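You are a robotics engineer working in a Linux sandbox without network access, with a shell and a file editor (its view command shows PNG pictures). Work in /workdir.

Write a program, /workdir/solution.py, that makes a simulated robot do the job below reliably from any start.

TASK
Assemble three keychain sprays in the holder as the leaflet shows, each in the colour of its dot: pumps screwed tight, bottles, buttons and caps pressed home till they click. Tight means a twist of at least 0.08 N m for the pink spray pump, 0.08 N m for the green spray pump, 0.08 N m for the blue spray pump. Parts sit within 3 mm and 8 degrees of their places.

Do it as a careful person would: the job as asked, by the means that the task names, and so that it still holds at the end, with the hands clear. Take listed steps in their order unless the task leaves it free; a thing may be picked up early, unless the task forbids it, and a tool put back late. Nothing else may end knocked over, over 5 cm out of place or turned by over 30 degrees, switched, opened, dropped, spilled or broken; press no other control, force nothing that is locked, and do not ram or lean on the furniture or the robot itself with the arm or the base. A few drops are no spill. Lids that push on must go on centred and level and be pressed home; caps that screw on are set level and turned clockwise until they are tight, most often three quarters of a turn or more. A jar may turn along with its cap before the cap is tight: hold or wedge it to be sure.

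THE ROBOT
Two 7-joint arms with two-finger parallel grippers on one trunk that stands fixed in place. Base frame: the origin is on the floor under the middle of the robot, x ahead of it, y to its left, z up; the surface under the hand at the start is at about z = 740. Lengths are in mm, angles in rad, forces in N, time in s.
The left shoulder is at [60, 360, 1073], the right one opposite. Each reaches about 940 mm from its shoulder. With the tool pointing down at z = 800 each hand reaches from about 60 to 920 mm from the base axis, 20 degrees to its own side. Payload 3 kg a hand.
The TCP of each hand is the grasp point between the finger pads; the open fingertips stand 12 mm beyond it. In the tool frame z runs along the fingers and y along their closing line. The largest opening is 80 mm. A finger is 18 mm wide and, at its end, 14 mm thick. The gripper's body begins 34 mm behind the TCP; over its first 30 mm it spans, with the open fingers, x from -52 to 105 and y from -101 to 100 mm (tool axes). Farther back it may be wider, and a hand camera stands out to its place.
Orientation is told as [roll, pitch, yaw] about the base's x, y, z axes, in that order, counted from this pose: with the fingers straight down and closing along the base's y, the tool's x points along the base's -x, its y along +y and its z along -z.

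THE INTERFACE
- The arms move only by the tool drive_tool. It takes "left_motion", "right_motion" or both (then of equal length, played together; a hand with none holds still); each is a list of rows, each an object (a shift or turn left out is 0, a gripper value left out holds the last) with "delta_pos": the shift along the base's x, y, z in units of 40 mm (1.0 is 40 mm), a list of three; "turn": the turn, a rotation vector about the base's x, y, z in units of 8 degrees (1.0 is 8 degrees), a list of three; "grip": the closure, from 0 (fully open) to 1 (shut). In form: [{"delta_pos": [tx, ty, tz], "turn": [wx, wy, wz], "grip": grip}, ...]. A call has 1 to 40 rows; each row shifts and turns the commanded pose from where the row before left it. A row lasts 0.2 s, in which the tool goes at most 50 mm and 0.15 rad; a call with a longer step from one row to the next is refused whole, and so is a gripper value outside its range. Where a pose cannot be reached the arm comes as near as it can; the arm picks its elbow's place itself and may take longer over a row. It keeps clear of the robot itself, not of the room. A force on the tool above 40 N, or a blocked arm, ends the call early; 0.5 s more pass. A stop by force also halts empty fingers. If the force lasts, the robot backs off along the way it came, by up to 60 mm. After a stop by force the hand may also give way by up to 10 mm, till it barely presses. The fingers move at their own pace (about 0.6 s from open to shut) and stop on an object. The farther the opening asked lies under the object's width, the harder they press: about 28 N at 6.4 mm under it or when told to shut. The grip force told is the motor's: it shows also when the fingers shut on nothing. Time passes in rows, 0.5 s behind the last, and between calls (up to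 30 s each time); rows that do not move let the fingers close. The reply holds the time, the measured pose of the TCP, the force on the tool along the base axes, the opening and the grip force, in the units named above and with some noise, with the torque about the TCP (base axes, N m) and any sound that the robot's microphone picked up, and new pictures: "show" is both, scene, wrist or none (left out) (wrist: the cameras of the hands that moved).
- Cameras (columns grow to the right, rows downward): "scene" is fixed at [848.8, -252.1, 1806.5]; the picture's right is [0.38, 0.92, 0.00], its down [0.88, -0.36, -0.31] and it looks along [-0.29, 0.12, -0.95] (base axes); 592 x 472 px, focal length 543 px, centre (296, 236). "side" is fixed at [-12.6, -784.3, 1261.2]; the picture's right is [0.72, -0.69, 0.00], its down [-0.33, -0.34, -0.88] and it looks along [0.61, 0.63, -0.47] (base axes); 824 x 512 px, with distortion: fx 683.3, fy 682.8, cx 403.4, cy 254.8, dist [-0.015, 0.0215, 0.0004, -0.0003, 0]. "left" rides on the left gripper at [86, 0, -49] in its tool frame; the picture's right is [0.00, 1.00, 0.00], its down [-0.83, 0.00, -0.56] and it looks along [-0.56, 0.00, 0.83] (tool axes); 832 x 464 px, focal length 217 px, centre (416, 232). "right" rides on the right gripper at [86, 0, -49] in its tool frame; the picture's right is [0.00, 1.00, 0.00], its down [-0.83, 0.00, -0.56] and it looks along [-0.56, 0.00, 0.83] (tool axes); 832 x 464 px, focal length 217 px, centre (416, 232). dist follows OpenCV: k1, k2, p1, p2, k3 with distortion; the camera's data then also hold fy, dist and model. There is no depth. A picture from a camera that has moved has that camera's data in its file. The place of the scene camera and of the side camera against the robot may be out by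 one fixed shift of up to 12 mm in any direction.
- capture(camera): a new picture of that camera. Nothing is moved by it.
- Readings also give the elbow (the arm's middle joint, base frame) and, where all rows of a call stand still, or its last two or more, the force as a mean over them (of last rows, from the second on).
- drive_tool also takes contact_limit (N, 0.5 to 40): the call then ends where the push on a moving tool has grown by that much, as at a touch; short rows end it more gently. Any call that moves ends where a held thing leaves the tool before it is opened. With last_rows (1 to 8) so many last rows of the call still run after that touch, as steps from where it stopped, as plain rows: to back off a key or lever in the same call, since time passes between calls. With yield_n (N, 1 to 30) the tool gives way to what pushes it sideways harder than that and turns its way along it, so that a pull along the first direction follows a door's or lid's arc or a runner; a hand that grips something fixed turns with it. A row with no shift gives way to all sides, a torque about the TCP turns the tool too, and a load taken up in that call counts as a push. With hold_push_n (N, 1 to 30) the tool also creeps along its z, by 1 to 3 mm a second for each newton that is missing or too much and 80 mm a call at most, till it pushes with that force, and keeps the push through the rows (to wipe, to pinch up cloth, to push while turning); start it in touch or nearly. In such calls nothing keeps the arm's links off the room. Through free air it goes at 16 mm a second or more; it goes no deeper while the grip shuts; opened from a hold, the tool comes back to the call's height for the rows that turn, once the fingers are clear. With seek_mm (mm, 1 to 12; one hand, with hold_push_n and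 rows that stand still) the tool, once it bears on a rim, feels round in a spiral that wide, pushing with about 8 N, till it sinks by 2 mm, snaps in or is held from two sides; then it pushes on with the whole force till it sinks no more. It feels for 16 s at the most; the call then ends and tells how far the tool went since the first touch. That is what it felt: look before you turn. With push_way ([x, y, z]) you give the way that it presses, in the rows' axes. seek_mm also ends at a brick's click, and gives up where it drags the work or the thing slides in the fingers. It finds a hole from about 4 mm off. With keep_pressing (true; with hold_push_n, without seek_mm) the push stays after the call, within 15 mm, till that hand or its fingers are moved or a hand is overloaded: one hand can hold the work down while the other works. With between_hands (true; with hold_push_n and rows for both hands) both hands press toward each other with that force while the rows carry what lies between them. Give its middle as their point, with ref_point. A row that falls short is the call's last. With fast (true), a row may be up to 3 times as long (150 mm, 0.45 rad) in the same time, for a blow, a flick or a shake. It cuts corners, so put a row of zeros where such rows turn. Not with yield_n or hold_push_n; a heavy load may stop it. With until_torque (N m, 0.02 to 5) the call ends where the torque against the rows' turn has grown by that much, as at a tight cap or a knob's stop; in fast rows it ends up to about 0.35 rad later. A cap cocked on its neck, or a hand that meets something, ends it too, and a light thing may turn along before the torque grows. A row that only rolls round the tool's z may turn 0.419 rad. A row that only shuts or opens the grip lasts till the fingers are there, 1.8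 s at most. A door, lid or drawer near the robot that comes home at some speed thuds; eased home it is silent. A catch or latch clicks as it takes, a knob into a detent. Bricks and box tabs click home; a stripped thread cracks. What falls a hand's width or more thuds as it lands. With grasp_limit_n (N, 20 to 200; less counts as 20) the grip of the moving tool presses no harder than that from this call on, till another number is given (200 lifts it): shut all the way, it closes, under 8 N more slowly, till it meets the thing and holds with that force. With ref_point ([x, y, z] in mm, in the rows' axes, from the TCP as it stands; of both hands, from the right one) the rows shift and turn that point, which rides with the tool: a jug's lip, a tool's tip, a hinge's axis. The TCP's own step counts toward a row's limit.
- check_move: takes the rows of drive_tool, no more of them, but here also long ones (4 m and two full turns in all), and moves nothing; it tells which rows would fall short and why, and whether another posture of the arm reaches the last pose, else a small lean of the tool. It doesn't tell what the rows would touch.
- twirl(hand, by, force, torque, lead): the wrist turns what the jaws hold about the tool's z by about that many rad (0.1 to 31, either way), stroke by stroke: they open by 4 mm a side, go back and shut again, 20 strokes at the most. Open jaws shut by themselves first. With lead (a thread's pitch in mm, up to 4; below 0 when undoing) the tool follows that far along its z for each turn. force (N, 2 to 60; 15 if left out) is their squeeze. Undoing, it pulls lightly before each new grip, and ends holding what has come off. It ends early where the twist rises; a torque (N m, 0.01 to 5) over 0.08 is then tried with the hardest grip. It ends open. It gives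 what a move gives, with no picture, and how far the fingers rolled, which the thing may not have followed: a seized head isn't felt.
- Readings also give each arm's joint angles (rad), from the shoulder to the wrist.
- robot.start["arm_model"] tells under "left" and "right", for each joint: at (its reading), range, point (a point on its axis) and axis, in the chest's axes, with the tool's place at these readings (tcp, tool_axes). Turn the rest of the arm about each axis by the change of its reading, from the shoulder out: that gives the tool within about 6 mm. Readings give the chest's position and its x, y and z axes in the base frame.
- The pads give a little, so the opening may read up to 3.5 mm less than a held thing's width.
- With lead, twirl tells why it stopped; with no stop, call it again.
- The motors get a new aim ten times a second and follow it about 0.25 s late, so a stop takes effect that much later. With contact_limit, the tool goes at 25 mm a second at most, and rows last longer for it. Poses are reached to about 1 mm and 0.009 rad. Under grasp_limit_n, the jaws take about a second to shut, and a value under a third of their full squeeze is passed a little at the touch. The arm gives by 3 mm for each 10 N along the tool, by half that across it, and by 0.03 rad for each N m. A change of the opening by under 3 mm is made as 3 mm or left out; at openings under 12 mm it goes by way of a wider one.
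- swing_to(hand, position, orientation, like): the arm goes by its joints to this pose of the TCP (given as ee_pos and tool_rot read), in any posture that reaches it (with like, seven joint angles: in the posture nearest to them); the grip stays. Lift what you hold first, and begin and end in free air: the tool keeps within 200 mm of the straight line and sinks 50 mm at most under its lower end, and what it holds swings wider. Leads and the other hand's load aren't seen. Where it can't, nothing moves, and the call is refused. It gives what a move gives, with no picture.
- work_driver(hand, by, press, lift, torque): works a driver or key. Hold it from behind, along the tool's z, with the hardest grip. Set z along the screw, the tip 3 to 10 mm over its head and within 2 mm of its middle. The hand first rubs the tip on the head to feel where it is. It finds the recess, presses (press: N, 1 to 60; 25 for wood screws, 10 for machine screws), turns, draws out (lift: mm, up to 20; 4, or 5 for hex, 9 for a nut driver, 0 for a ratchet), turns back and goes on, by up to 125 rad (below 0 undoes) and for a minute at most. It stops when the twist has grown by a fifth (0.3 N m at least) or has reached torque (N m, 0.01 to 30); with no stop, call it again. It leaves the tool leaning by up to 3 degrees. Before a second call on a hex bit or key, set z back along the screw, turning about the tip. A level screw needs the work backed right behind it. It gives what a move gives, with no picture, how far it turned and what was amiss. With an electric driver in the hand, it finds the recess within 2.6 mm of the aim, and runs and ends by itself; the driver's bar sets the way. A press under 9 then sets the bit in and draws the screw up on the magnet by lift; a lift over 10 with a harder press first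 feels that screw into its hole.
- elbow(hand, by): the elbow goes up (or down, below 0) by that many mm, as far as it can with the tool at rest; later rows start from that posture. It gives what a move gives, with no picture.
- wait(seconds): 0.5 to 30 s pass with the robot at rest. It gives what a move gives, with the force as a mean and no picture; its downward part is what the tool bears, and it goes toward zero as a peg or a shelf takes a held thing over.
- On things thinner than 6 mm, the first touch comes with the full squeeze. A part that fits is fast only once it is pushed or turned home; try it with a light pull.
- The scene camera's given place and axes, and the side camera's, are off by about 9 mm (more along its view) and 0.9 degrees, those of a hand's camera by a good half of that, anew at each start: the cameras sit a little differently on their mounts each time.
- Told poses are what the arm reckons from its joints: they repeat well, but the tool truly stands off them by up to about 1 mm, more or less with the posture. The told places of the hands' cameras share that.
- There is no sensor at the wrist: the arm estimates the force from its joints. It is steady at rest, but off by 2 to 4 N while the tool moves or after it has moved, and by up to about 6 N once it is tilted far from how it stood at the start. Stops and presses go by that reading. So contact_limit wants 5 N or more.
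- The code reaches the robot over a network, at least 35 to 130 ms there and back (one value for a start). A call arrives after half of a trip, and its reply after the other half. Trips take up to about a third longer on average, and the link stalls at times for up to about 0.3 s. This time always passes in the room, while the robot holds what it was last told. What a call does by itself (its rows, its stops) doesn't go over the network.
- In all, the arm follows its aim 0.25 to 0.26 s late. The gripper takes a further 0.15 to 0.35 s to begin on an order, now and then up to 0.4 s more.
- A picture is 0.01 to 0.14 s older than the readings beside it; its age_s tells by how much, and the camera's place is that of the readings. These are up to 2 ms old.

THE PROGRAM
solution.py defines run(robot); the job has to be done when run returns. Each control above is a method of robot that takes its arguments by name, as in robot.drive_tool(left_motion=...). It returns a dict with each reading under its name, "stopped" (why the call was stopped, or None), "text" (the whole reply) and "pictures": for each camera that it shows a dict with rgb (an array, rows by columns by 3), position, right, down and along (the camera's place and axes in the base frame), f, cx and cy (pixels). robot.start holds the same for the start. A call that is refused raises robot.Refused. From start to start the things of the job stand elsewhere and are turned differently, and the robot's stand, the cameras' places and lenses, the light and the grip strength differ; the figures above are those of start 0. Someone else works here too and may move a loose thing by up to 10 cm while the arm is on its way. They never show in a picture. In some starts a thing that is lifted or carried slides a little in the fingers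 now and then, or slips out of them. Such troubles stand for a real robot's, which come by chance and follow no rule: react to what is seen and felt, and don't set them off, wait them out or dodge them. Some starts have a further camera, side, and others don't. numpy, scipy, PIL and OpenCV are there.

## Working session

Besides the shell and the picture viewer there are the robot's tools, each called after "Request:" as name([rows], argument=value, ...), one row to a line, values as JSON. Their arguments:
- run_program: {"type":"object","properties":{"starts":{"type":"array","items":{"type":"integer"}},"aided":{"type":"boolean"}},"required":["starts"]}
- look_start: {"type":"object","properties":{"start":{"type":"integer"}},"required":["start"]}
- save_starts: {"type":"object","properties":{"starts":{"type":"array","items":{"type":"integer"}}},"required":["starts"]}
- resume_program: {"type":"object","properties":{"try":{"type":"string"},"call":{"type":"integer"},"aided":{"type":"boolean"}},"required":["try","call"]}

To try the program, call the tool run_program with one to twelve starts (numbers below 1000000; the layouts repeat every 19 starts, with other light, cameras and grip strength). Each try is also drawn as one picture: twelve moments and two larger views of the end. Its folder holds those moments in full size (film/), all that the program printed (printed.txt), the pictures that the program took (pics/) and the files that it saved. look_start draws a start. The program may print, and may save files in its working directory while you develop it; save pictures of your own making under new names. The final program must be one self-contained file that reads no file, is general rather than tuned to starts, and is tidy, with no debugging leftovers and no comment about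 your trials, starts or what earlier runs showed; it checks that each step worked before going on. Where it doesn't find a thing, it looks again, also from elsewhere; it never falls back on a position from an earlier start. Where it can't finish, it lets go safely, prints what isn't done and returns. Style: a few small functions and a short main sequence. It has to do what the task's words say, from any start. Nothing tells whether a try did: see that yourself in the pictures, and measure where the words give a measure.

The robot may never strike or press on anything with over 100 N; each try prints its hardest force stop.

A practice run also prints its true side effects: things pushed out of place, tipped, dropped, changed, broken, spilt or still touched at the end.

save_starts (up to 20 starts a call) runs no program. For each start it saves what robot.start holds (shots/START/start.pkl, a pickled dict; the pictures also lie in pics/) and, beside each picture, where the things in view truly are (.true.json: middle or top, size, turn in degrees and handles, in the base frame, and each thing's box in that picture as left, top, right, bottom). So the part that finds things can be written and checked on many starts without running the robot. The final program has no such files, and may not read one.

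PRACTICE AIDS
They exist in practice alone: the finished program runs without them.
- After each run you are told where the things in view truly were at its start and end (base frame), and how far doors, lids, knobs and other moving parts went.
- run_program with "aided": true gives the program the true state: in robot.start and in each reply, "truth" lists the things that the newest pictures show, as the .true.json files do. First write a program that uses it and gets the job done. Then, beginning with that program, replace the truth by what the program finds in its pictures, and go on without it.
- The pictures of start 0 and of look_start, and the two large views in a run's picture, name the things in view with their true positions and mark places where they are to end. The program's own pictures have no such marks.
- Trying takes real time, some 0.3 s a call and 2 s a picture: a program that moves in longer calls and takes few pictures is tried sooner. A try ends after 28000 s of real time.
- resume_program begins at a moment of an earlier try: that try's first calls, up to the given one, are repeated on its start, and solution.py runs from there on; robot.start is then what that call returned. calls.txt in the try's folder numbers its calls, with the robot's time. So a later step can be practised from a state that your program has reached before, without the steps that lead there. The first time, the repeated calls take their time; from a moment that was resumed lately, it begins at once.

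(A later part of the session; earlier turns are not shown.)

```bash
cd /workdir && wc -l src/*.py && cat src/a_geom.py src/b_model.py
```

```text
  129 src/a_geom.py
   87 src/b_model.py
  152 src/c_view.py
  231 src/d_arm.py
  228 src/d_parts.py
  145 src/e_bench.py
  177 src/f_grasp.py
  201 src/g_look.py
  365 src/h_work.py
 1715 total
"""Assemble three keychain sprays in their holder.

The hand cameras find the holder and the parts. Each part is picked with a grasp that is
checked against a model of the bench, turned upright (by way of the other hand if it lies),
and fitted by touch. Lengths are in mm, angles in degrees unless a name says otherwise.
"""
from collections import namedtuple
from contextlib import suppress
from copy import copy
from dataclasses import dataclass
from functools import cache
from itertools import chain, islice, pairwise, permutations, product
from operator import itemgetter

import cv2
import numpy as np
from scipy import ndimage
from scipy.optimize import least_squares
from scipy.spatial.transform import Rotation

# ------------------------------------------------------------------ geometry

Solid = namedtuple('Solid', 'pose half radius')     # a box with its four upright edges rounded
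inv, norm, first = np.linalg.inv, np.linalg.norm, itemgetter(0)


def pose(place=(0, 0, 0), turn=(0, 0, 0)):
    """A 4 x 4 pose from a place and a rotation vector, or many from many."""
    T = np.tile(np.eye(4), np.broadcast(place, turn).shape[:-1] + (1, 1))
    T[..., :3, :3], T[..., :3, 3] = Rotation.from_rotvec(np.radians(turn)).as_matrix(), place
    return T


def shift(x=0, y=0, z=0):
    return pose(np.stack(np.broadcast_arrays(x, y, z), -1))


def spin(x=0, y=0, z=0):
    return pose(turn=np.stack(np.broadcast_arrays(x, y, z), -1))


def apply(T, points):
    return np.asarray(points) @ T[..., :3, :3].swapaxes(-1, -2) + (T[:3, 3] if T.ndim == 2 else T[:, None, :3, 3])


def turn_between(A, B):
    """The rotation vector, in base axes, that turns pose A as pose B is turned."""
    return np.degrees(Rotation.from_matrix(B[:3, :3] @ A[:3, :3].T).as_rotvec())


def angle(a, b):
    return np.degrees(np.arccos(np.clip(np.dot(a, b) / norm(a) / norm(b), -1, 1)))


def heading(way):
    return np.degrees(np.arctan2(way[1], way[0]))


def box(x, y, z, radius=0):
    spans = np.array([x, y, z], float)
    return Solid(pose(spans.mean(1)), np.ptp(spans, axis=1) / 2, radius)


def post(diameter, z, x=0, y=0):
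    r = diameter / 2
    return box((x - r, x + r), (y - r, y + r), z, r)


def moved(T, solids):
    return [s._replace(pose=T @ s.pose) for s in solids]


def distance(points, solids):
    """The distance of each point from the nearest solid, below zero inside it."""
    nearest = np.full(points.shape[:-1], np.inf)
    for T, half, radius in solids:
        x, y, z = np.moveaxis(np.abs((points - T[:3, 3]) @ T[:3, :3]) - (half - (radius, radius, 0)), -1, 0)
        side = np.sqrt(np.maximum(x, 0) ** 2 + np.maximum(y, 0) ** 2) + np.minimum(np.maximum(x, y), 0) - radius
        gap = np.sqrt(np.maximum(side, 0) ** 2 + np.maximum(z, 0) ** 2) + np.minimum(np.maximum(side, z), 0)
        nearest = np.minimum(nearest, gap)
    return nearest


def gap_to(points, solids, within=30):
    """The least distance of a cloud of points, or of each of many, from the solids; told only up to a limit."""
    gaps = np.full(points.shape[:-1], float(within))
    flat, nearest = np.ascontiguousarray(points.reshape(-1, 3).T), gaps.reshape(-1)
    low, high = flat.min(1), flat.max(1)
    for solid in solids:
        middle, reach = solid.pose[:3, 3], np.abs(solid.pose[:3, :3]) @ solid.half + within
        if (middle - reach < high).all() and (middle + reach > low).all():
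            near = np.flatnonzero((np.abs(flat - middle[:, None]) < reach[:, None]).all(0))
            nearest[near] = np.minimum(nearest[near], distance(flat.T[near], [solid]))
    return gaps.min(-1)


def corners(solid):
    """Points round both ends of a solid."""
    T, half, radius = solid
    a = np.radians(np.linspace(0, 90, 7 if radius else 1))
    quarter = half[:2] - radius + radius * np.c_[np.cos(a), np.sin(a)]
    ring = np.concatenate([quarter * signs for signs in product((-1, 1), repeat=2)])
    return apply(T, np.concatenate([np.c_[ring, np.full(len(ring), z)] for z in (-half[2], half[2])]))


def skin(solids, step):
    """Points about a step apart all over the solids."""
    clouds = []
    for T, half, radius in solids:
        grid = np.stack(np.meshgrid(*[np.linspace(-h, h, int(2 * h / step) + 2) for h in half]), -1).reshape(-1, 3)
        grid = grid[(np.abs(grid) > half - 1e-6).any(1)]
        core = np.clip(grid[:, :2], radius - half[:2], half[:2] - radius)
        out = grid[:, :2] - core
        grid[:, :2] = core + out * np.minimum(1, radius / (norm(out, axis=1, keepdims=True) + 1e-9))
        clouds.append(apply(T, grid))
    return np.concatenate(clouds)


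def in_the_way(points, eye, solids, margin=1.0):
    """For each solid and each point, whether the point lies behind the solid, seen from the eye."""
    if not solids:
        return np.zeros((0, len(points)), bool)
    T, half, radius = map(np.array, zip(*solids))
    start = (eye - T[:, None, :3, 3]) @ T[:, :3, :3]
    ray = (points - eye) @ T[:, :3, :3] + 1e-9
    reach = (half + margin - np.outer(radius, (0.1, 0.1, 0)))[:, None] * np.sign(ray)
    enter, leave = ((-reach - start) / ray).max(2), ((reach - start) / ray).min(2)
    return (enter < leave) & (leave > 0) & (enter < 0.985)


# ------------------------------------------------------------------ the bench, the parts, the hand

COLOURS = ('pink', 'green', 'blue')
HOLDER_TOP = 767
DOT_PITCH, DOT_SIZE, DOT_TO_POCKET = 80, 12, 33
TUBE = 3.3      # the width of a pump's tube

# The furniture, counted from the middle of the holder's top.
TABLE = box((-231, 516), (-548, 586), (-70, -27))
MAT = box((-165, 122), (-400, 401), (-27, -19))
WALL = box((-1000, 1000), (586, 700), (-800, 1200))
HOLDER = box((-43, 32), (-125, 125), (-19, 0))
RACK = [box((68.5, 98.5), (-380, -170), (42, 52.5)),
        box((68.5, 98.5), (-380, -370), (-19, 52)), box((68.5, 98.5), (-180, -170), (-19, 52))]
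LEAFLET = moved(pose((146, 0, -27), (0, 30.4, 0)), [box((0, 40), (-209, 211), (0, 308))])
CLUTTER = [box((236, 480), (304, 520), (-27, 45), 15), box((255, 460), (320, 510), (45, 100), 40),    # a bin
           box((228, 420), (-460, -276), (-27, 15)),                                                # shirts
           box((45, 700), (-1300, -550), (-800, 135))]                                              # a cabinet
POSTS = [post(d, (-19, top), -86, y) for y in (205, 275, 345) for d, top in ((20, -8), (12, -2))]


def hull(*solids):
    return np.concatenate([corners(solid) for solid in solids])


@dataclass(eq=False)
class Kind:
    """A kind of part. When it is fitted, its z points up and its x at the dot."""
    name: str
    solids: list
    shapes: list        # its coloured pieces, as they show in pictures
    seat: float         # its height over the holder when it is fitted
    rim: float          # from this high over its seat it has landed on a rim
    tips: float         # how far down its z the fingertips reach when they fit it
    split: float = 0    # how far up its z the fingers reach that pass it to the other hand
    mouth: tuple = ()   # a cup's open end: its place along z, and the radii of its hole and of its lip
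    blur: float = 0.5   # how softly its colour ends at its outline
    squeeze: float = 200    # the hardest grip that it gets (N)
    pushes: tuple = ()      # the forces with which it is pressed, in turn, till it clicks (N)
    square: bool = False
    faces_dot: bool = False

    @property
    def width(self):
        return 2 * self.solids[0].half[1]


BUMPER = Kind('bumper', [box((-20, 20), (-20, 20), (-11, 11), 9)],
              [hull(box((-19.5, 19.5), (-19.5, 19.5), (-10.5, 10.5), 10))],
              seat=2, rim=3.6, tips=2, mouth=(11, 14, 18.7), square=True)
BOTTLE = Kind('bottle', [box((-17, 17), (-17, 17), (-32, 30), 6), post(14, (30, 51))],
              [hull(box((-16.3, 16.3), (-16.3, 16.3), (-31.3, 24.5), 7), post(18, (30, 32))),
               hull(post(13.5, (30, 50.5)))],
              seat=25.5, rim=9, tips=7, split=-12, blur=1.2, squeeze=22, pushes=(18, 24, 30), square=True)
COLLAR = Kind('collar', [post(26, (-2.5, 2.5)), box((10, 21), (-3.5, 3.5), (-2, 2)), post(22, (-1.5, 1.5), 28)],
              [hull(post(26, (-2.5, 2.5))), hull(box((10, 21), (-3, 3), (-1.5, 1.5)))],
              seat=63, rim=6, tips=-3, faces_dot=True)
PUMP = Kind('pump', [post(24, (-8, 8)), post(18, (8, 14)), post(4, (14, 21)),
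                     post(7, (-15, -8)), post(TUBE, (-71, -15))],
            [hull(post(24, (-7.5, 7.5))), hull(post(17.5, (8, 14)))], seat=73, rim=9, tips=-4, split=-23)
BUTTON = Kind('button', [post(13, (-6.5, 6.5))], [hull(post(13, (-6.5, 5.5)), post(11.5, (5.5, 6.5)))],
              seat=94, rim=3.5, tips=-4, mouth=(-6.5, 1.5, 4.7), pushes=(12, 15), faces_dot=True)
CAP = Kind('cap', [post(22, (-12, 12))], [hull(post(21.5, (-12, 10)), post(18, (10, 12)))],
           seat=93, rim=4, tips=-2, mouth=(-12, 7, 10), blur=0.8, pushes=(12, 17))
KINDS = (BUMPER, BOTTLE, COLLAR, PUMP, BUTTON, CAP)

PALM = [box((-19, 19), (-102, 102), (-110, -34), 10), box((-27, 27), (-60, 60), (-110, -60), 20),
        box((-52, -19), (-16, 16), (-81, -44.5)),
        *moved(pose((88.5, 0, -64), (0, -34, 0)), [box((-12.5, 12.5), (-13, 13), (-13.5, 13.5))]),   # the camera
        *moved(pose((54, 0, -83), (0, -21, 0)), [box((-28, 28), (-7, 7), (-6, 6))]),                 # and its stalk
        post(90, (-260, -105)), box((-25, 25), (0, 90), (-155, -115))]
OPEN_PADS = [box((-9, 9), (40, 49.4), (-3.9, 12)), box((-9, 9), (-49.4, -40), (-3.9, 12))]
RESTING_ARM = box((-70, 330), (-125, 125), (-420, 35))
DOWN = spin(y=180)                                  # the tool points down, its camera toward the robot


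def fingers(opening):
    w = opening / 2
    one = [box((-9, 9), (w, w + 14), (-5, 12)), box((-9, 9), (w + 2, w + 20), (-14, -5)),
           box((-10, 10), (w + 4, w + 26), (-34, -14))]
    return one + moved(spin(z=180), one)


PALM_SKIN = np.concatenate([skin(PALM[:5], 8), skin(PALM[5:], 16)])
ROUGH_PALM, ROUGH_FINGERS = skin(PALM[:5], 14), skin(fingers(0.01), 9)
```

```bash
cd /workdir && cat src/d_arm.py src/d_parts.py
```

```text
# ------------------------------------------------------------------ the arms

SWING = np.array([0.9] * 6 + [1.7])     # the most that each joint turns in one swing (rad)


class Trouble(Exception):
    """A step did not go as it should."""


class NoWay(Trouble):
    """An arm cannot get to a pose."""


class Joints:
    """An arm's kinematics, for many postures at once."""

    def __init__(self, start, name):
        model = start['arm_model'][name]
        chest = shift(*start['chest position'])
        chest[:3, :3] = np.transpose(start['chest axes'])
        self.zero, (self.low, self.high) = np.array(model['at']), np.transpose(model['range'])
        self.points = apply(chest, model['point'])
        self.axes = model['axis'] / norm(model['axis'], axis=1, keepdims=True) @ chest[:3, :3].T
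        self.cross = np.cross(np.eye(3), self.axes[:, None])
        self.tool = shift(*model['tcp'])
        self.tool[:3, :3] = Rotation.from_matrix(np.transpose(model['tool_axes'])).as_matrix()
        self.tool = chest @ self.tool

    def forward(self, postures):
        """The tool's poses, and the joints' points and axes."""
        a = (postures - self.zero)[:, :, None, None]
        turns = np.eye(3) + np.sin(a) * self.cross + (1 - np.cos(a)) * (self.cross @ self.cross)
        T, points, axes = np.tile(np.eye(4), (len(a), 1, 1)), [], []
        for j in range(7):
            points.append(T[:, :3, :3] @ self.points[j] + T[:, :3, 3])
            axes.append(T[:, :3, :3] @ self.axes[j])
            T[:, :3, :3] = T[:, :3, :3] @ turns[:, j]
            T[:, :3, 3] = points[-1] - T[:, :3, :3] @ self.points[j]
        return T @ self.tool, np.stack(points, 1), np.stack(axes, 1)

    def solve(self, goal, seeds):
        """The postures, found from the seeds, that put the tool at the goal."""
        q = np.clip(seeds, self.low, self.high)
        for _ in range(24):
            T, points, axes = self.forward(q)
            turn = Rotation.from_matrix(goal[:3, :3] @ T[:, :3, :3].transpose(0, 2, 1)).as_rotvec()
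            error = np.c_[(goal[:3, 3] - T[:, :3, 3]) / 300, turn]
            done = norm(error, axis=1) < 2e-3
            if done.all():
                break
            J = np.concatenate([np.cross(axes, T[:, None, :3, 3] - points) / 300, axes], 2)
            step = (J @ np.linalg.solve(J.transpose(0, 2, 1) @ J + 1e-3 * np.eye(6), error[..., None]))[..., 0]
            step *= np.minimum(1, 0.5 / (np.abs(step).max(1, keepdims=True) + 1e-9))
            q = np.clip(q + step, self.low + 0.15, self.high - 0.15)
        return q[done]

    def link_gap(self, postures, solids):
        """How far the elbow, the forearm and the wrist stay from the solids."""
        _, points, axes = self.forward(postures)
        elbow, wrist = points[:, 3], points[:, 5]
        balls = [(elbow, 125), ((elbow + wrist) / 2, 105), (wrist + 65 * axes[:, 5], 70),
                 (wrist - 65 * axes[:, 5], 70), (wrist, 80)]
        return np.min([distance(centre, solids) - radius for centre, radius in balls], axis=0)


class Arm:
    def __init__(self, bench, name):
        self.bench, self.robot, self.name = bench, bench.robot, name
        self.side = 1 if name == 'left' else -1
        self.rest = shift(400, self.side * 400, 1040) @ DOWN
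        self.joints = Joints(self.robot.start, name)
        self.bias = np.eye(4)       # from this arm's reckoning to the bench as both arms know it
        self.mount = inv(self.tool) @ camera_pose(self.robot.start['pictures'][name])
        self.fix = np.eye(4)        # where the camera truly sits, against its told pose
        self.white = None           # the camera's colour cast
        self.part = None            # the part in the hand,
        self.hold = None            # the tool's pose in that part's frame,
        self.held_width = 0         # and the opening with which it was taken

    def reading(self, name):
        return np.array(self.bench.readings[f'{self.name}_{name}'], float)

    @property
    def tool(self):
        T = shift(*self.reading('ee_pos'))
        T[:3, :3] = Rotation.from_euler('xyz', self.reading('tool_rot')).as_matrix()
        return self.bias @ T @ DOWN

    @property
    def width(self):
        return float(self.reading('grip_width'))

    def load(self):
        return moved(inv(self.hold), self.part.kind.solids) if self.part else []

    def body(self):
        return moved(self.tool, PALM + fingers(self.width) + self.load())

    def look(self):
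        view = View(self.robot.capture(camera=self.name)['pictures'][self.name], self.white)
        view.camera, view.tool = self.bias @ view.told @ self.fix, self.bias @ view.told @ inv(self.mount)
        view.hand = moved(view.tool, PALM[:1] + fingers(self.width))
        return view

    def call(self, control, **arguments):
        reply = getattr(self.robot, control)(**arguments)
        self.bench.readings.update(reply)
        heard = ' '.join(line for line in reply['text'].splitlines() if line.startswith('heard'))
        self.bench.clicks += heard.count('snap')
        self.bench.pops += heard.count('pop')
        if 'blocked' in (reply['stopped'] or ''):
            raise Trouble(f'the {self.name} arm was blocked')
        if self.part and self.width < max(self.held_width - 4, self.held_width / 3):
            part, self.part = self.part, None
            raise Trouble(f'the {part} slipped out of the hand')
        return reply

    def drive(self, rows, **options):
        return self.call('drive_tool', **{f'{self.name}_motion': rows}, **options)

    def line(self, goal, speed=120, **options):
        """Go straight to a pose of the tool, and tell whether something stopped it."""
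        way, turn = goal[:3, 3] - self.tool[:3, 3], turn_between(self.tool, goal)
        count = int(min(40, max(norm(way) / (0.2 * speed), norm(turn) / 6) + 1))
        row = {'delta_pos': (way / count / 40).tolist(), 'turn': (turn / count / 8).tolist()}
        return bool(self.drive([row] * count, **options)['stopped'])

    def grip(self, opening, squeeze=200):
        if abs(opening - self.width) > 2 or opening == 0:
            self.drive([{'grip': 1 - opening / 80}], grasp_limit_n=squeeze)

    def pinch(self, part, hold, least, most):
        """Shut the fingers on a part, and check by their opening that they have it."""
        self.grip(0, part.kind.squeeze)
        if not max(least - 4, 0.6) < self.width < most + 2:
            raise Trouble(f'the fingers missed the {part}')
        self.part, self.hold, self.held_width = part, hold, self.width
        part.pose, part.fast = None, False

    def let_go(self, spare=12):
        self.part = None
        self.grip(min(self.width + spare, 80))

    def link_gap(self, postures):
        return self.joints.link_gap(postures, self.bench.furniture + moved(self.bench.other(self).rest, [RESTING_ARM]))

    def posture(self, goal, near=None):
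        """An easy posture for a pose of the tool, elbow up and clear of the room, and its cost; or None."""
        near = self.reading('joint angles') if near is None else near
        toward = np.radians(heading(goal[:3, 3] - self.joints.points[0])) * self.joints.axes[0, 2]
        seeds = [near] + [(toward - 0.6 * swivel, 0.3, swivel, 2.0, bend, 0.9, roll)
                          for swivel in (-0.7, 0, 0.7) for bend in (-1, 0, 1) for roll in (-2.6, -0.8, 1)]
        q = self.joints.solve(goal, np.array(seeds))
        q = q[np.abs(q[:, 2]) < 0.9]
        gap = self.link_gap(q) if len(q) else np.zeros(0)
        q, gap = q[gap > 5], gap[gap > 5]
        if len(q) == 0:
            return None, np.inf
        spare = np.minimum(q - self.joints.low, self.joints.high - q)
        cost = (0.3 * np.abs(q - near).max(1) + 0.5 * q[:, 2] ** 2 + 0.5 * (q[:, 0] - toward) ** 2
                + 0.15 * q[:, 4] ** 2 + np.exp(-gap / 20) + np.exp(2 - spare / 0.12).sum(1))
        return q[np.argmin(cost)], cost.min()

    def reaches(self, goal):
        return self.posture(goal)[1] < 5

    def bother(self, goal):
        """A rough cost of turning the hand to a pose; it cannot roll through where its camera points inward."""
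        now, then = [(self.side * heading(-T[:3, 0]) - 110) % 360 for T in (self.tool, goal)]
        return abs(then - now) / 400 + (abs(then - 200) / 200) ** 4

    def way_is_free(self, start, end):
        """Whether a swing between two postures keeps clear of things, the more so away from its ends."""
        steps = np.linspace(start, end, int(np.abs(end - start).max() / 0.02) + 3)
        tools, links, things = self.joints.forward(steps)[0], self.link_gap(steps), self.bench.obstacles(self)
        points = np.concatenate([PALM_SKIN[::3], skin(fingers(self.width) + self.load(), 8)])
        from_ends = norm(tools[:, None, :3, 3] - tools[[0, -1], :3, 3], axis=2).min(1)
        needs = gap_to(apply(tools[0], points), things, 6.3) - 0.3 + np.clip((from_ends - 40) / 6, 0, 12)
        return (links[1:].min() > min(0, links[0] - 1) and
                all(gap_to(apply(T, points), things, need + 1) > need for T, need in zip(tools[1:-1], needs[1:-1])))

    def routes(self, goal, end):
        """Lists of postures that lead to the goal: straight, then by way of higher poses, then by the place of rest."""
        yield [end]
        for height in (110, 160, 220, 280):
            over = [self.posture(shift(z=max(0, HOLDER_TOP + height - T[2, 3])) @ T, q)[0]
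                    for T, q in ((self.tool, None), (goal, end))]
            yield from ([over[0], end], [over[1], end], over + [end])
        aside = self.posture(self.rest)[0]
        yield from ([aside, end], [over[0], aside, over[1], end])

    def route_is_free(self, route):
        starts = [self.reading('joint angles')] + route
        return all(q is not None for q in route) and all(map(self.way_is_free, starts, route))

    def swing_by_joints(self, posture, tool):
        angles = Rotation.from_matrix((tool @ DOWN)[:3, :3]).as_euler('xyz')
        return self.call('swing_to', hand=self.name, position=tool[:3, 3].tolist(), orientation=angles.tolist(),
                         like=posture.tolist())['stopped']

    def follow(self, route, goal):
        """Go through the postures in short swings, which keep to the checked way; go back if one is stopped."""
        postures = [self.reading('joint angles')]
        for q in route:
            postures += list(np.linspace(postures[-1], q, int((np.abs(q - postures[-1]) / SWING).max()) + 2)[1:])
        tools = self.joints.forward(np.array(postures))[0]
        tools[[0, -1]] = inv(self.bias) @ [self.tool, goal]
        for last, step in pairwise(zip(postures, tools)):
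            if self.swing_by_joints(*step):
                self.swing_by_joints(*last)
                raise Trouble(f'the {self.name} arm was stopped on its way')

    def swing(self, goal):
        """Go to a pose through free air."""
        end = self.posture(goal)[0]
        for route in islice(filter(self.route_is_free, [] if end is None else self.routes(goal, end)), 2):
            with suppress(self.robot.Refused):
                return self.follow(route, goal)
        raise NoWay(f'the {self.name} arm has no free way')

    def park(self):
        """Go to the place of rest; from too near the other arm, first go straight aside."""
        if norm((self.tool - self.rest)[:3, 3]) > 10:
            try:
                self.swing(self.rest)
            except NoWay:
                way = shift(y=self.side * np.arange(20, 101, 20), z=np.arange(10, 51, 10)) @ self.tool
                if room(way, self.width, self.bench.obstacles(self)) > 10:
                    self.line(way[-1], 60)
                self.swing(self.rest)

# ------------------------------------------------------------------ finding the parts

CELL = 3.5


class Part:
    def __init__(self, kind, colour, where=None):
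        self.kind, self.colour, self.pose = kind, colour, where
        self.fast = False       # it has clicked, or has been screwed tight
        self.fitted = False
        self.chances = 2        # to move it out of a tight corner before its turn

    def __str__(self):
        return f'{self.colour} {self.kind.name}'

    def solids(self):
        return [] if self.pose is None else moved(self.pose, self.kind.solids)


def outline(view, shapes):
    """Points on the outline of the shapes in a view, their pixels and the outline's normals there."""
    hulls, found = [], []
    for points in shapes:
        pixels = view.project(points)
        order = cv2.convexHull(np.float32(pixels), returnPoints=False)[:, 0]
        ring = np.c_[points, pixels][np.r_[order, order[0]]]
        edges = np.diff(ring, axis=0)
        lengths = norm(edges[:, 3:], axis=1) + 1e-9
        normals = edges[:, [4, 3]] * (1, -1) / lengths[:, None]
        ends = np.cumsum(lengths)
        count = int(np.clip(ends[-1] / 2, 8, 90))
        along = (np.arange(count) + 0.5) * ends[-1] / count
        i = np.searchsorted(ends, along)
        points = ring[i + 1, :3] - edges[i, :3] * ((ends[i] - along) / lengths[i])[:, None]
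        hulls.append((normals, (normals * ring[1:, 3:]).sum(1)))
        found.append(np.c_[points, view.project(points), normals[i]])
    for i, j in permutations(range(len(shapes)), 2):
        beyond = found[i][:, 3:5] + found[i][:, 5:]
        found[i] = found[i][(beyond @ hulls[j][0].T - hulls[j][1]).max(1) > 0.5]
    return np.split(np.concatenate(found), (3, 5), axis=1)


def edge_misses(view, colour, pixels, normals, reach):
    """How far out the colour's edge lies from each outline point, if there is one, and if that can be told."""
    line = pixels[:, None] + np.linspace(-reach, reach, 13)[:, None] * normals[:, None]
    labels = view.labels_at(line)
    own = labels == COLOURS.index(colour)
    told = own[:, :3].any(1) | (labels[:, :7] < 0).all(1)
    edge = own[:, :4].any(1) & ~own[:, -2:].any(1)
    cover = own.mean(1)
    if reach < 3.5:
        tint = view.sample(line) @ TINTS[colour]
        inner, outer = tint[:, :5].max(1, keepdims=True), tint[:, -2:].mean(1, keepdims=True)
        share = np.clip(((tint - outer) / np.maximum(inner - outer, 1) - 0.15) / 0.7, 0, 1)
        share = np.maximum.accumulate(share[:, ::-1], axis=1)
        cover = np.where(edge, share.mean(1), cover)
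    return (cover - 0.5) * 2 * reach * 13 / 12, edge, told


def best_views(part, views, others):
    """The nearest views of the part, each with the solids that may hide it and those of its colour in line with it."""
    middle, size = part.pose[None, :3, 3], max(norm(shape, axis=1).max() for shape in part.kind.shapes) + 8
    solids, chosen = [s for _, s in others], []
    for view in sorted(views, key=lambda view: norm(view.eye - middle)):
        if view.inside(view.project(middle[0]), 5 - size / 2) and len(chosen) < 6:
            front = in_the_way(middle, view.eye, solids, size)[:, 0]
            line = in_the_way(2 * middle - view.eye, view.eye, solids, size)[:, 0]
            blockers = [s for s, hides in zip(solids, front) if hides]
            if view.sees(apply(part.pose, part.kind.shapes[0][::9]), blockers).mean() > 0.2:
                alike = [s for (colour, s), on in zip(others, line) if on and colour == part.colour]
                chosen.append((view, blockers, alike))
    return chosen


def outline_errors(part, view, blockers, alike, axes, reach):
    """For points on the part's outline: how they move with its pose, how far they miss the edge, and if they count."""
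    points, pixels, normals = outline(view, [apply(part.pose, shape) for shape in part.kind.shapes])
    unit = max(1, part.kind.blur * view.f / norm(view.eye - part.pose[:3, 3]))
    miss, edge, told = edge_misses(view, part.colour, pixels, normals * unit, reach)
    told &= view.sees(points, blockers) & ~in_the_way(2 * points - view.eye, view.eye, alike).any(0)
    q = apply(inv(view.camera), points)
    slope = np.c_[normals, -(normals * q[:, :2]).sum(1) / q[:, 2]] * view.f / unit / q[:, 2:] @ view.camera[:3, :3].T
    twist = np.radians(np.cross(points - part.pose[:3, 3], slope))
    if part.kind in (PUMP, BUTTON, CAP):
        twist -= np.outer(twist @ part.pose[:3, 2], part.pose[:3, 2])
    return np.c_[slope @ axes, twist @ axes, np.ones(len(q))][told], miss[told], edge[told] | (reach > 3.5)


def fit(part, views, others=(), slack=(20, 20, 20, 30, 30, 30), axes=np.eye(3), reaches=(7, 5, 3, 3)):
    """Move the part so that its outline lies on its colour's edges, and tell what share of it then does.

    slack is how far it may shift along and turn about the axes; others are (colour, solid) round it.
    """
    start, stiff, views = part.pose, 1 / np.r_[slack, 0.3], best_views(part, views, others)
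    for reach in reaches:
        errors = [(np.zeros((0, 7)), [], [])] + [outline_errors(part, *view, axes, reach) for view in views]
        slopes, misses, good = map(np.concatenate, zip(*errors))
        gone, step = np.r_[(part.pose - start)[:3, 3] @ axes, turn_between(start, part.pose) @ axes, 0], np.zeros(7)
        for _ in range(4):
            weights = 0.5 * good / (1 + ((misses - slopes @ step) / (0.7 if reach < 3.5 else reach / 2)) ** 2)
            step = np.linalg.solve(slopes.T * weights @ slopes + np.diag(stiff ** 2),
                                   slopes.T @ (weights * misses) - stiff ** 2 * gone)
        part.pose = pose(part.pose[:3, 3] + axes @ step[:3], axes @ step[3:6]) @ shift(*-part.pose[:3, 3]) @ part.pose
    return (good * np.exp(-(misses - slopes @ step) ** 2 / 2)).sum() / (len(good) + 25)


def tube_scores(views, middle, axes):
    """For each axis of a pump, how clearly a thin line shows where its tube would then be (0 to 1)."""
    points = middle - np.linspace(18, 66, 9)[:, None] * axes[:, None]
    total, count = np.zeros((2, len(axes)))
    for view, blockers, _ in views:
        across = np.cross(axes, middle - view.eye)
        across *= max(1, norm(middle - view.eye) / view.f) / norm(across, axis=1, keepdims=True)
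        strip = points[:, :, None] + np.arange(-5, 6)[:, None] * across[:, None, None]
        grey = np.log(view.sample(view.project(strip)).mean(-1) + 8)
        left, right = grey[..., 3:-3] - grey[..., :-6], grey[..., 3:-3] - grey[..., 6:]
        ridge = np.maximum(np.minimum(left, right), -0.6 * np.maximum(left, right)).max(-1)
        seen = view.sees(points.reshape(-1, 3), blockers).reshape(ridge.shape)
        total += (np.clip(ridge / 0.12, 0, 1) * seen).sum(1)
        count += seen.sum(1)
    return total / (count + 5)


def variants(part, views, others):
    """The poses about the part's middle that its main piece cannot tell apart, each with what else speaks for it."""
    T, middle = part.pose, part.pose[:3, 3]
    if part.kind is PUMP and T[2, 2] < 0.9:
        poses = np.array([pose(middle, (0, 0, yaw)) @ spin(y=tilt)
                          for yaw in range(0, 360, 4) for tilt in (90, 80, 100)])
        scores = tube_scores(best_views(part, views, others), middle, poses[:, :3, 2]).reshape(-1, 3) * (1, 0.8, 0.8)
        best = scores.max(1)
        peaks = sorted(np.flatnonzero(best == ndimage.maximum_filter1d(best, 15, mode='wrap')), key=best.item)
        return [(poses[3 * i + scores[i].argmax()], 0.4 * min(best[i], 0.8) - 0.2) for i in peaks[-3:]]
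    if part.kind is COLLAR:
        poses = [T @ spin(z=yaw) for yaw in range(0, 360, 5)]
        tabs = np.array([apply(U, list(product((15, 17, 19), (-2, 0, 2), [0]))) for U in poses])
        cover = [(view.labels_at(view.project(tabs)) == COLOURS.index(part.colour)).mean(1) for view in views]
        return [(poses[np.argmax(np.sum(cover, axis=0))], 0)]
    return [(T, 0)] + [(T @ spin(x=180), 0)] * (part.kind is BOTTLE)


def match(part, guess, views, others):
    """How well the part, near a guessed pose, explains the views, and its pose then."""
    part, results = Part(part.kind, part.colour, guess), []
    if part.kind in (PUMP, COLLAR):
        fit(part, views, others, slack=(20, 20, 20, 1, 1, 1), reaches=(7, 4))
    for part.pose, bonus in variants(part, views, others):
        share = fit(part, views, others, slack=(20, 20, 20) + (2 if part.kind is PUMP else 10,) * 3)
        results.append((share + bonus, part.pose))
    return max(results, key=first)


def coloured_space(bench, views):
    """For each colour, the points over the table that show it in nearly all views that see them."""
    grid = np.mgrid[-231:225:CELL, -548:540:CELL, -25:34:CELL].reshape(3, -1).T
    points, votes, space = apply(bench.origin, grid), np.zeros((4, len(grid)), np.uint8), {}
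    gaudy = moved(bench.origin, LEAFLET + CLUTTER)
    for view in views:
        votes[view.labels_at(view.project(points)), np.arange(len(grid))] += 1
    for number, colour in enumerate(COLOURS):
        some = points[votes[number] >= min(3, len(views))]
        some = some[(distance(some, bench.furniture) > 1) & (distance(some, gaudy) > 7)]
        yes, no = np.zeros((2, len(some)))
        for view in views:
            labels, seen = view.labels_at(view.project(some)), view.sees(some, bench.screens)
            yes += seen & (labels == number)
            no += seen & (labels < 0)
        space[colour] = some[(yes >= 2) & (no <= 0.2 * yes)]
    return space


def halves(clump):
    along = (clump - clump.mean(0)) @ np.linalg.eigh(np.cov(clump.T))[1][:, -1]
    return [clump[along < 0], clump[along >= 0]] if np.ptp(along) > 40 and len(clump) < 900 else []


def clumps(points):
    """The connected groups of points, and the halves of those that may be two small parts that touch."""
    if len(points) == 0:
        return []
    cells = tuple(np.int_((points - points.min(0)) / (1.1 * CELL)).T)
    filled = np.zeros(np.max(cells, axis=1) + 1, bool)
    filled[cells] = True
    numbers = ndimage.label(filled)[0][cells]
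    found = [points[numbers == n] for n in np.flatnonzero(np.bincount(numbers) >= 8)]
    return found + [half for clump in found for half in halves(clump)]


def guesses(kind, clump):
    """The few resting poses in which the kind of part best fills a clump."""
    solids = kind.solids[:len(kind.shapes)]
    volume = sum(2 * s.half[2] * (4 * s.half[0] * s.half[1] - 0.86 * s.radius ** 2) for s in solids) / CELL ** 3
    if not 0.25 < len(clump) / volume < 8:
        return []
    thin = max(1, len(clump) // 300)
    points, ranked = clump[::thin], []
    for tilt in (90,) if kind is PUMP else (0, 90):
        tries = []
        for yaw in range(0, 180 if tilt else 90 if kind.square else 1, 15):
            T = pose(points.mean(0), (0, 0, yaw)) @ spin(y=tilt)
            for reach in (8, 4, 1):
                inside = distance(points, moved(T, solids)) < reach
                T[:3, 3] = points[inside].mean(0) if inside.any() else T[:3, 3]
            common = min(inside.sum() * thin, volume)
            tries.append((common / (len(clump) + volume - common), T))
        ranked.append(max(tries, key=first))
    best = max(ranked, key=first)[0]
    return [T for overlap, T in ranked if overlap > max(0.2, 0.7 * best)]


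def search(bench, views):
    """Give each part that has no pose the clump of its colour which it explains best."""
    for colour, space in coloured_space(bench, views).items():
        kin, tried = [part for part in bench.parts if part.colour == colour], {}
        while True:
            space = space[distance(space, [s for part in kin for s in part.solids()]) > 4]
            options = []
            for part, clump in product([part for part in kin if part.pose is None], clumps(space)):
                key = str(part), clump.tobytes()
                if key not in tried:
                    tried[key] = [match(part, T, views, bench.round(part)) for T in guesses(part.kind, clump)]
                options += [(share, T, part) for share, T in tried[key]]
            share, T, part = max(options, key=first, default=(0, None, None))
            if share < 0.33:
                break
            part.pose = T
```

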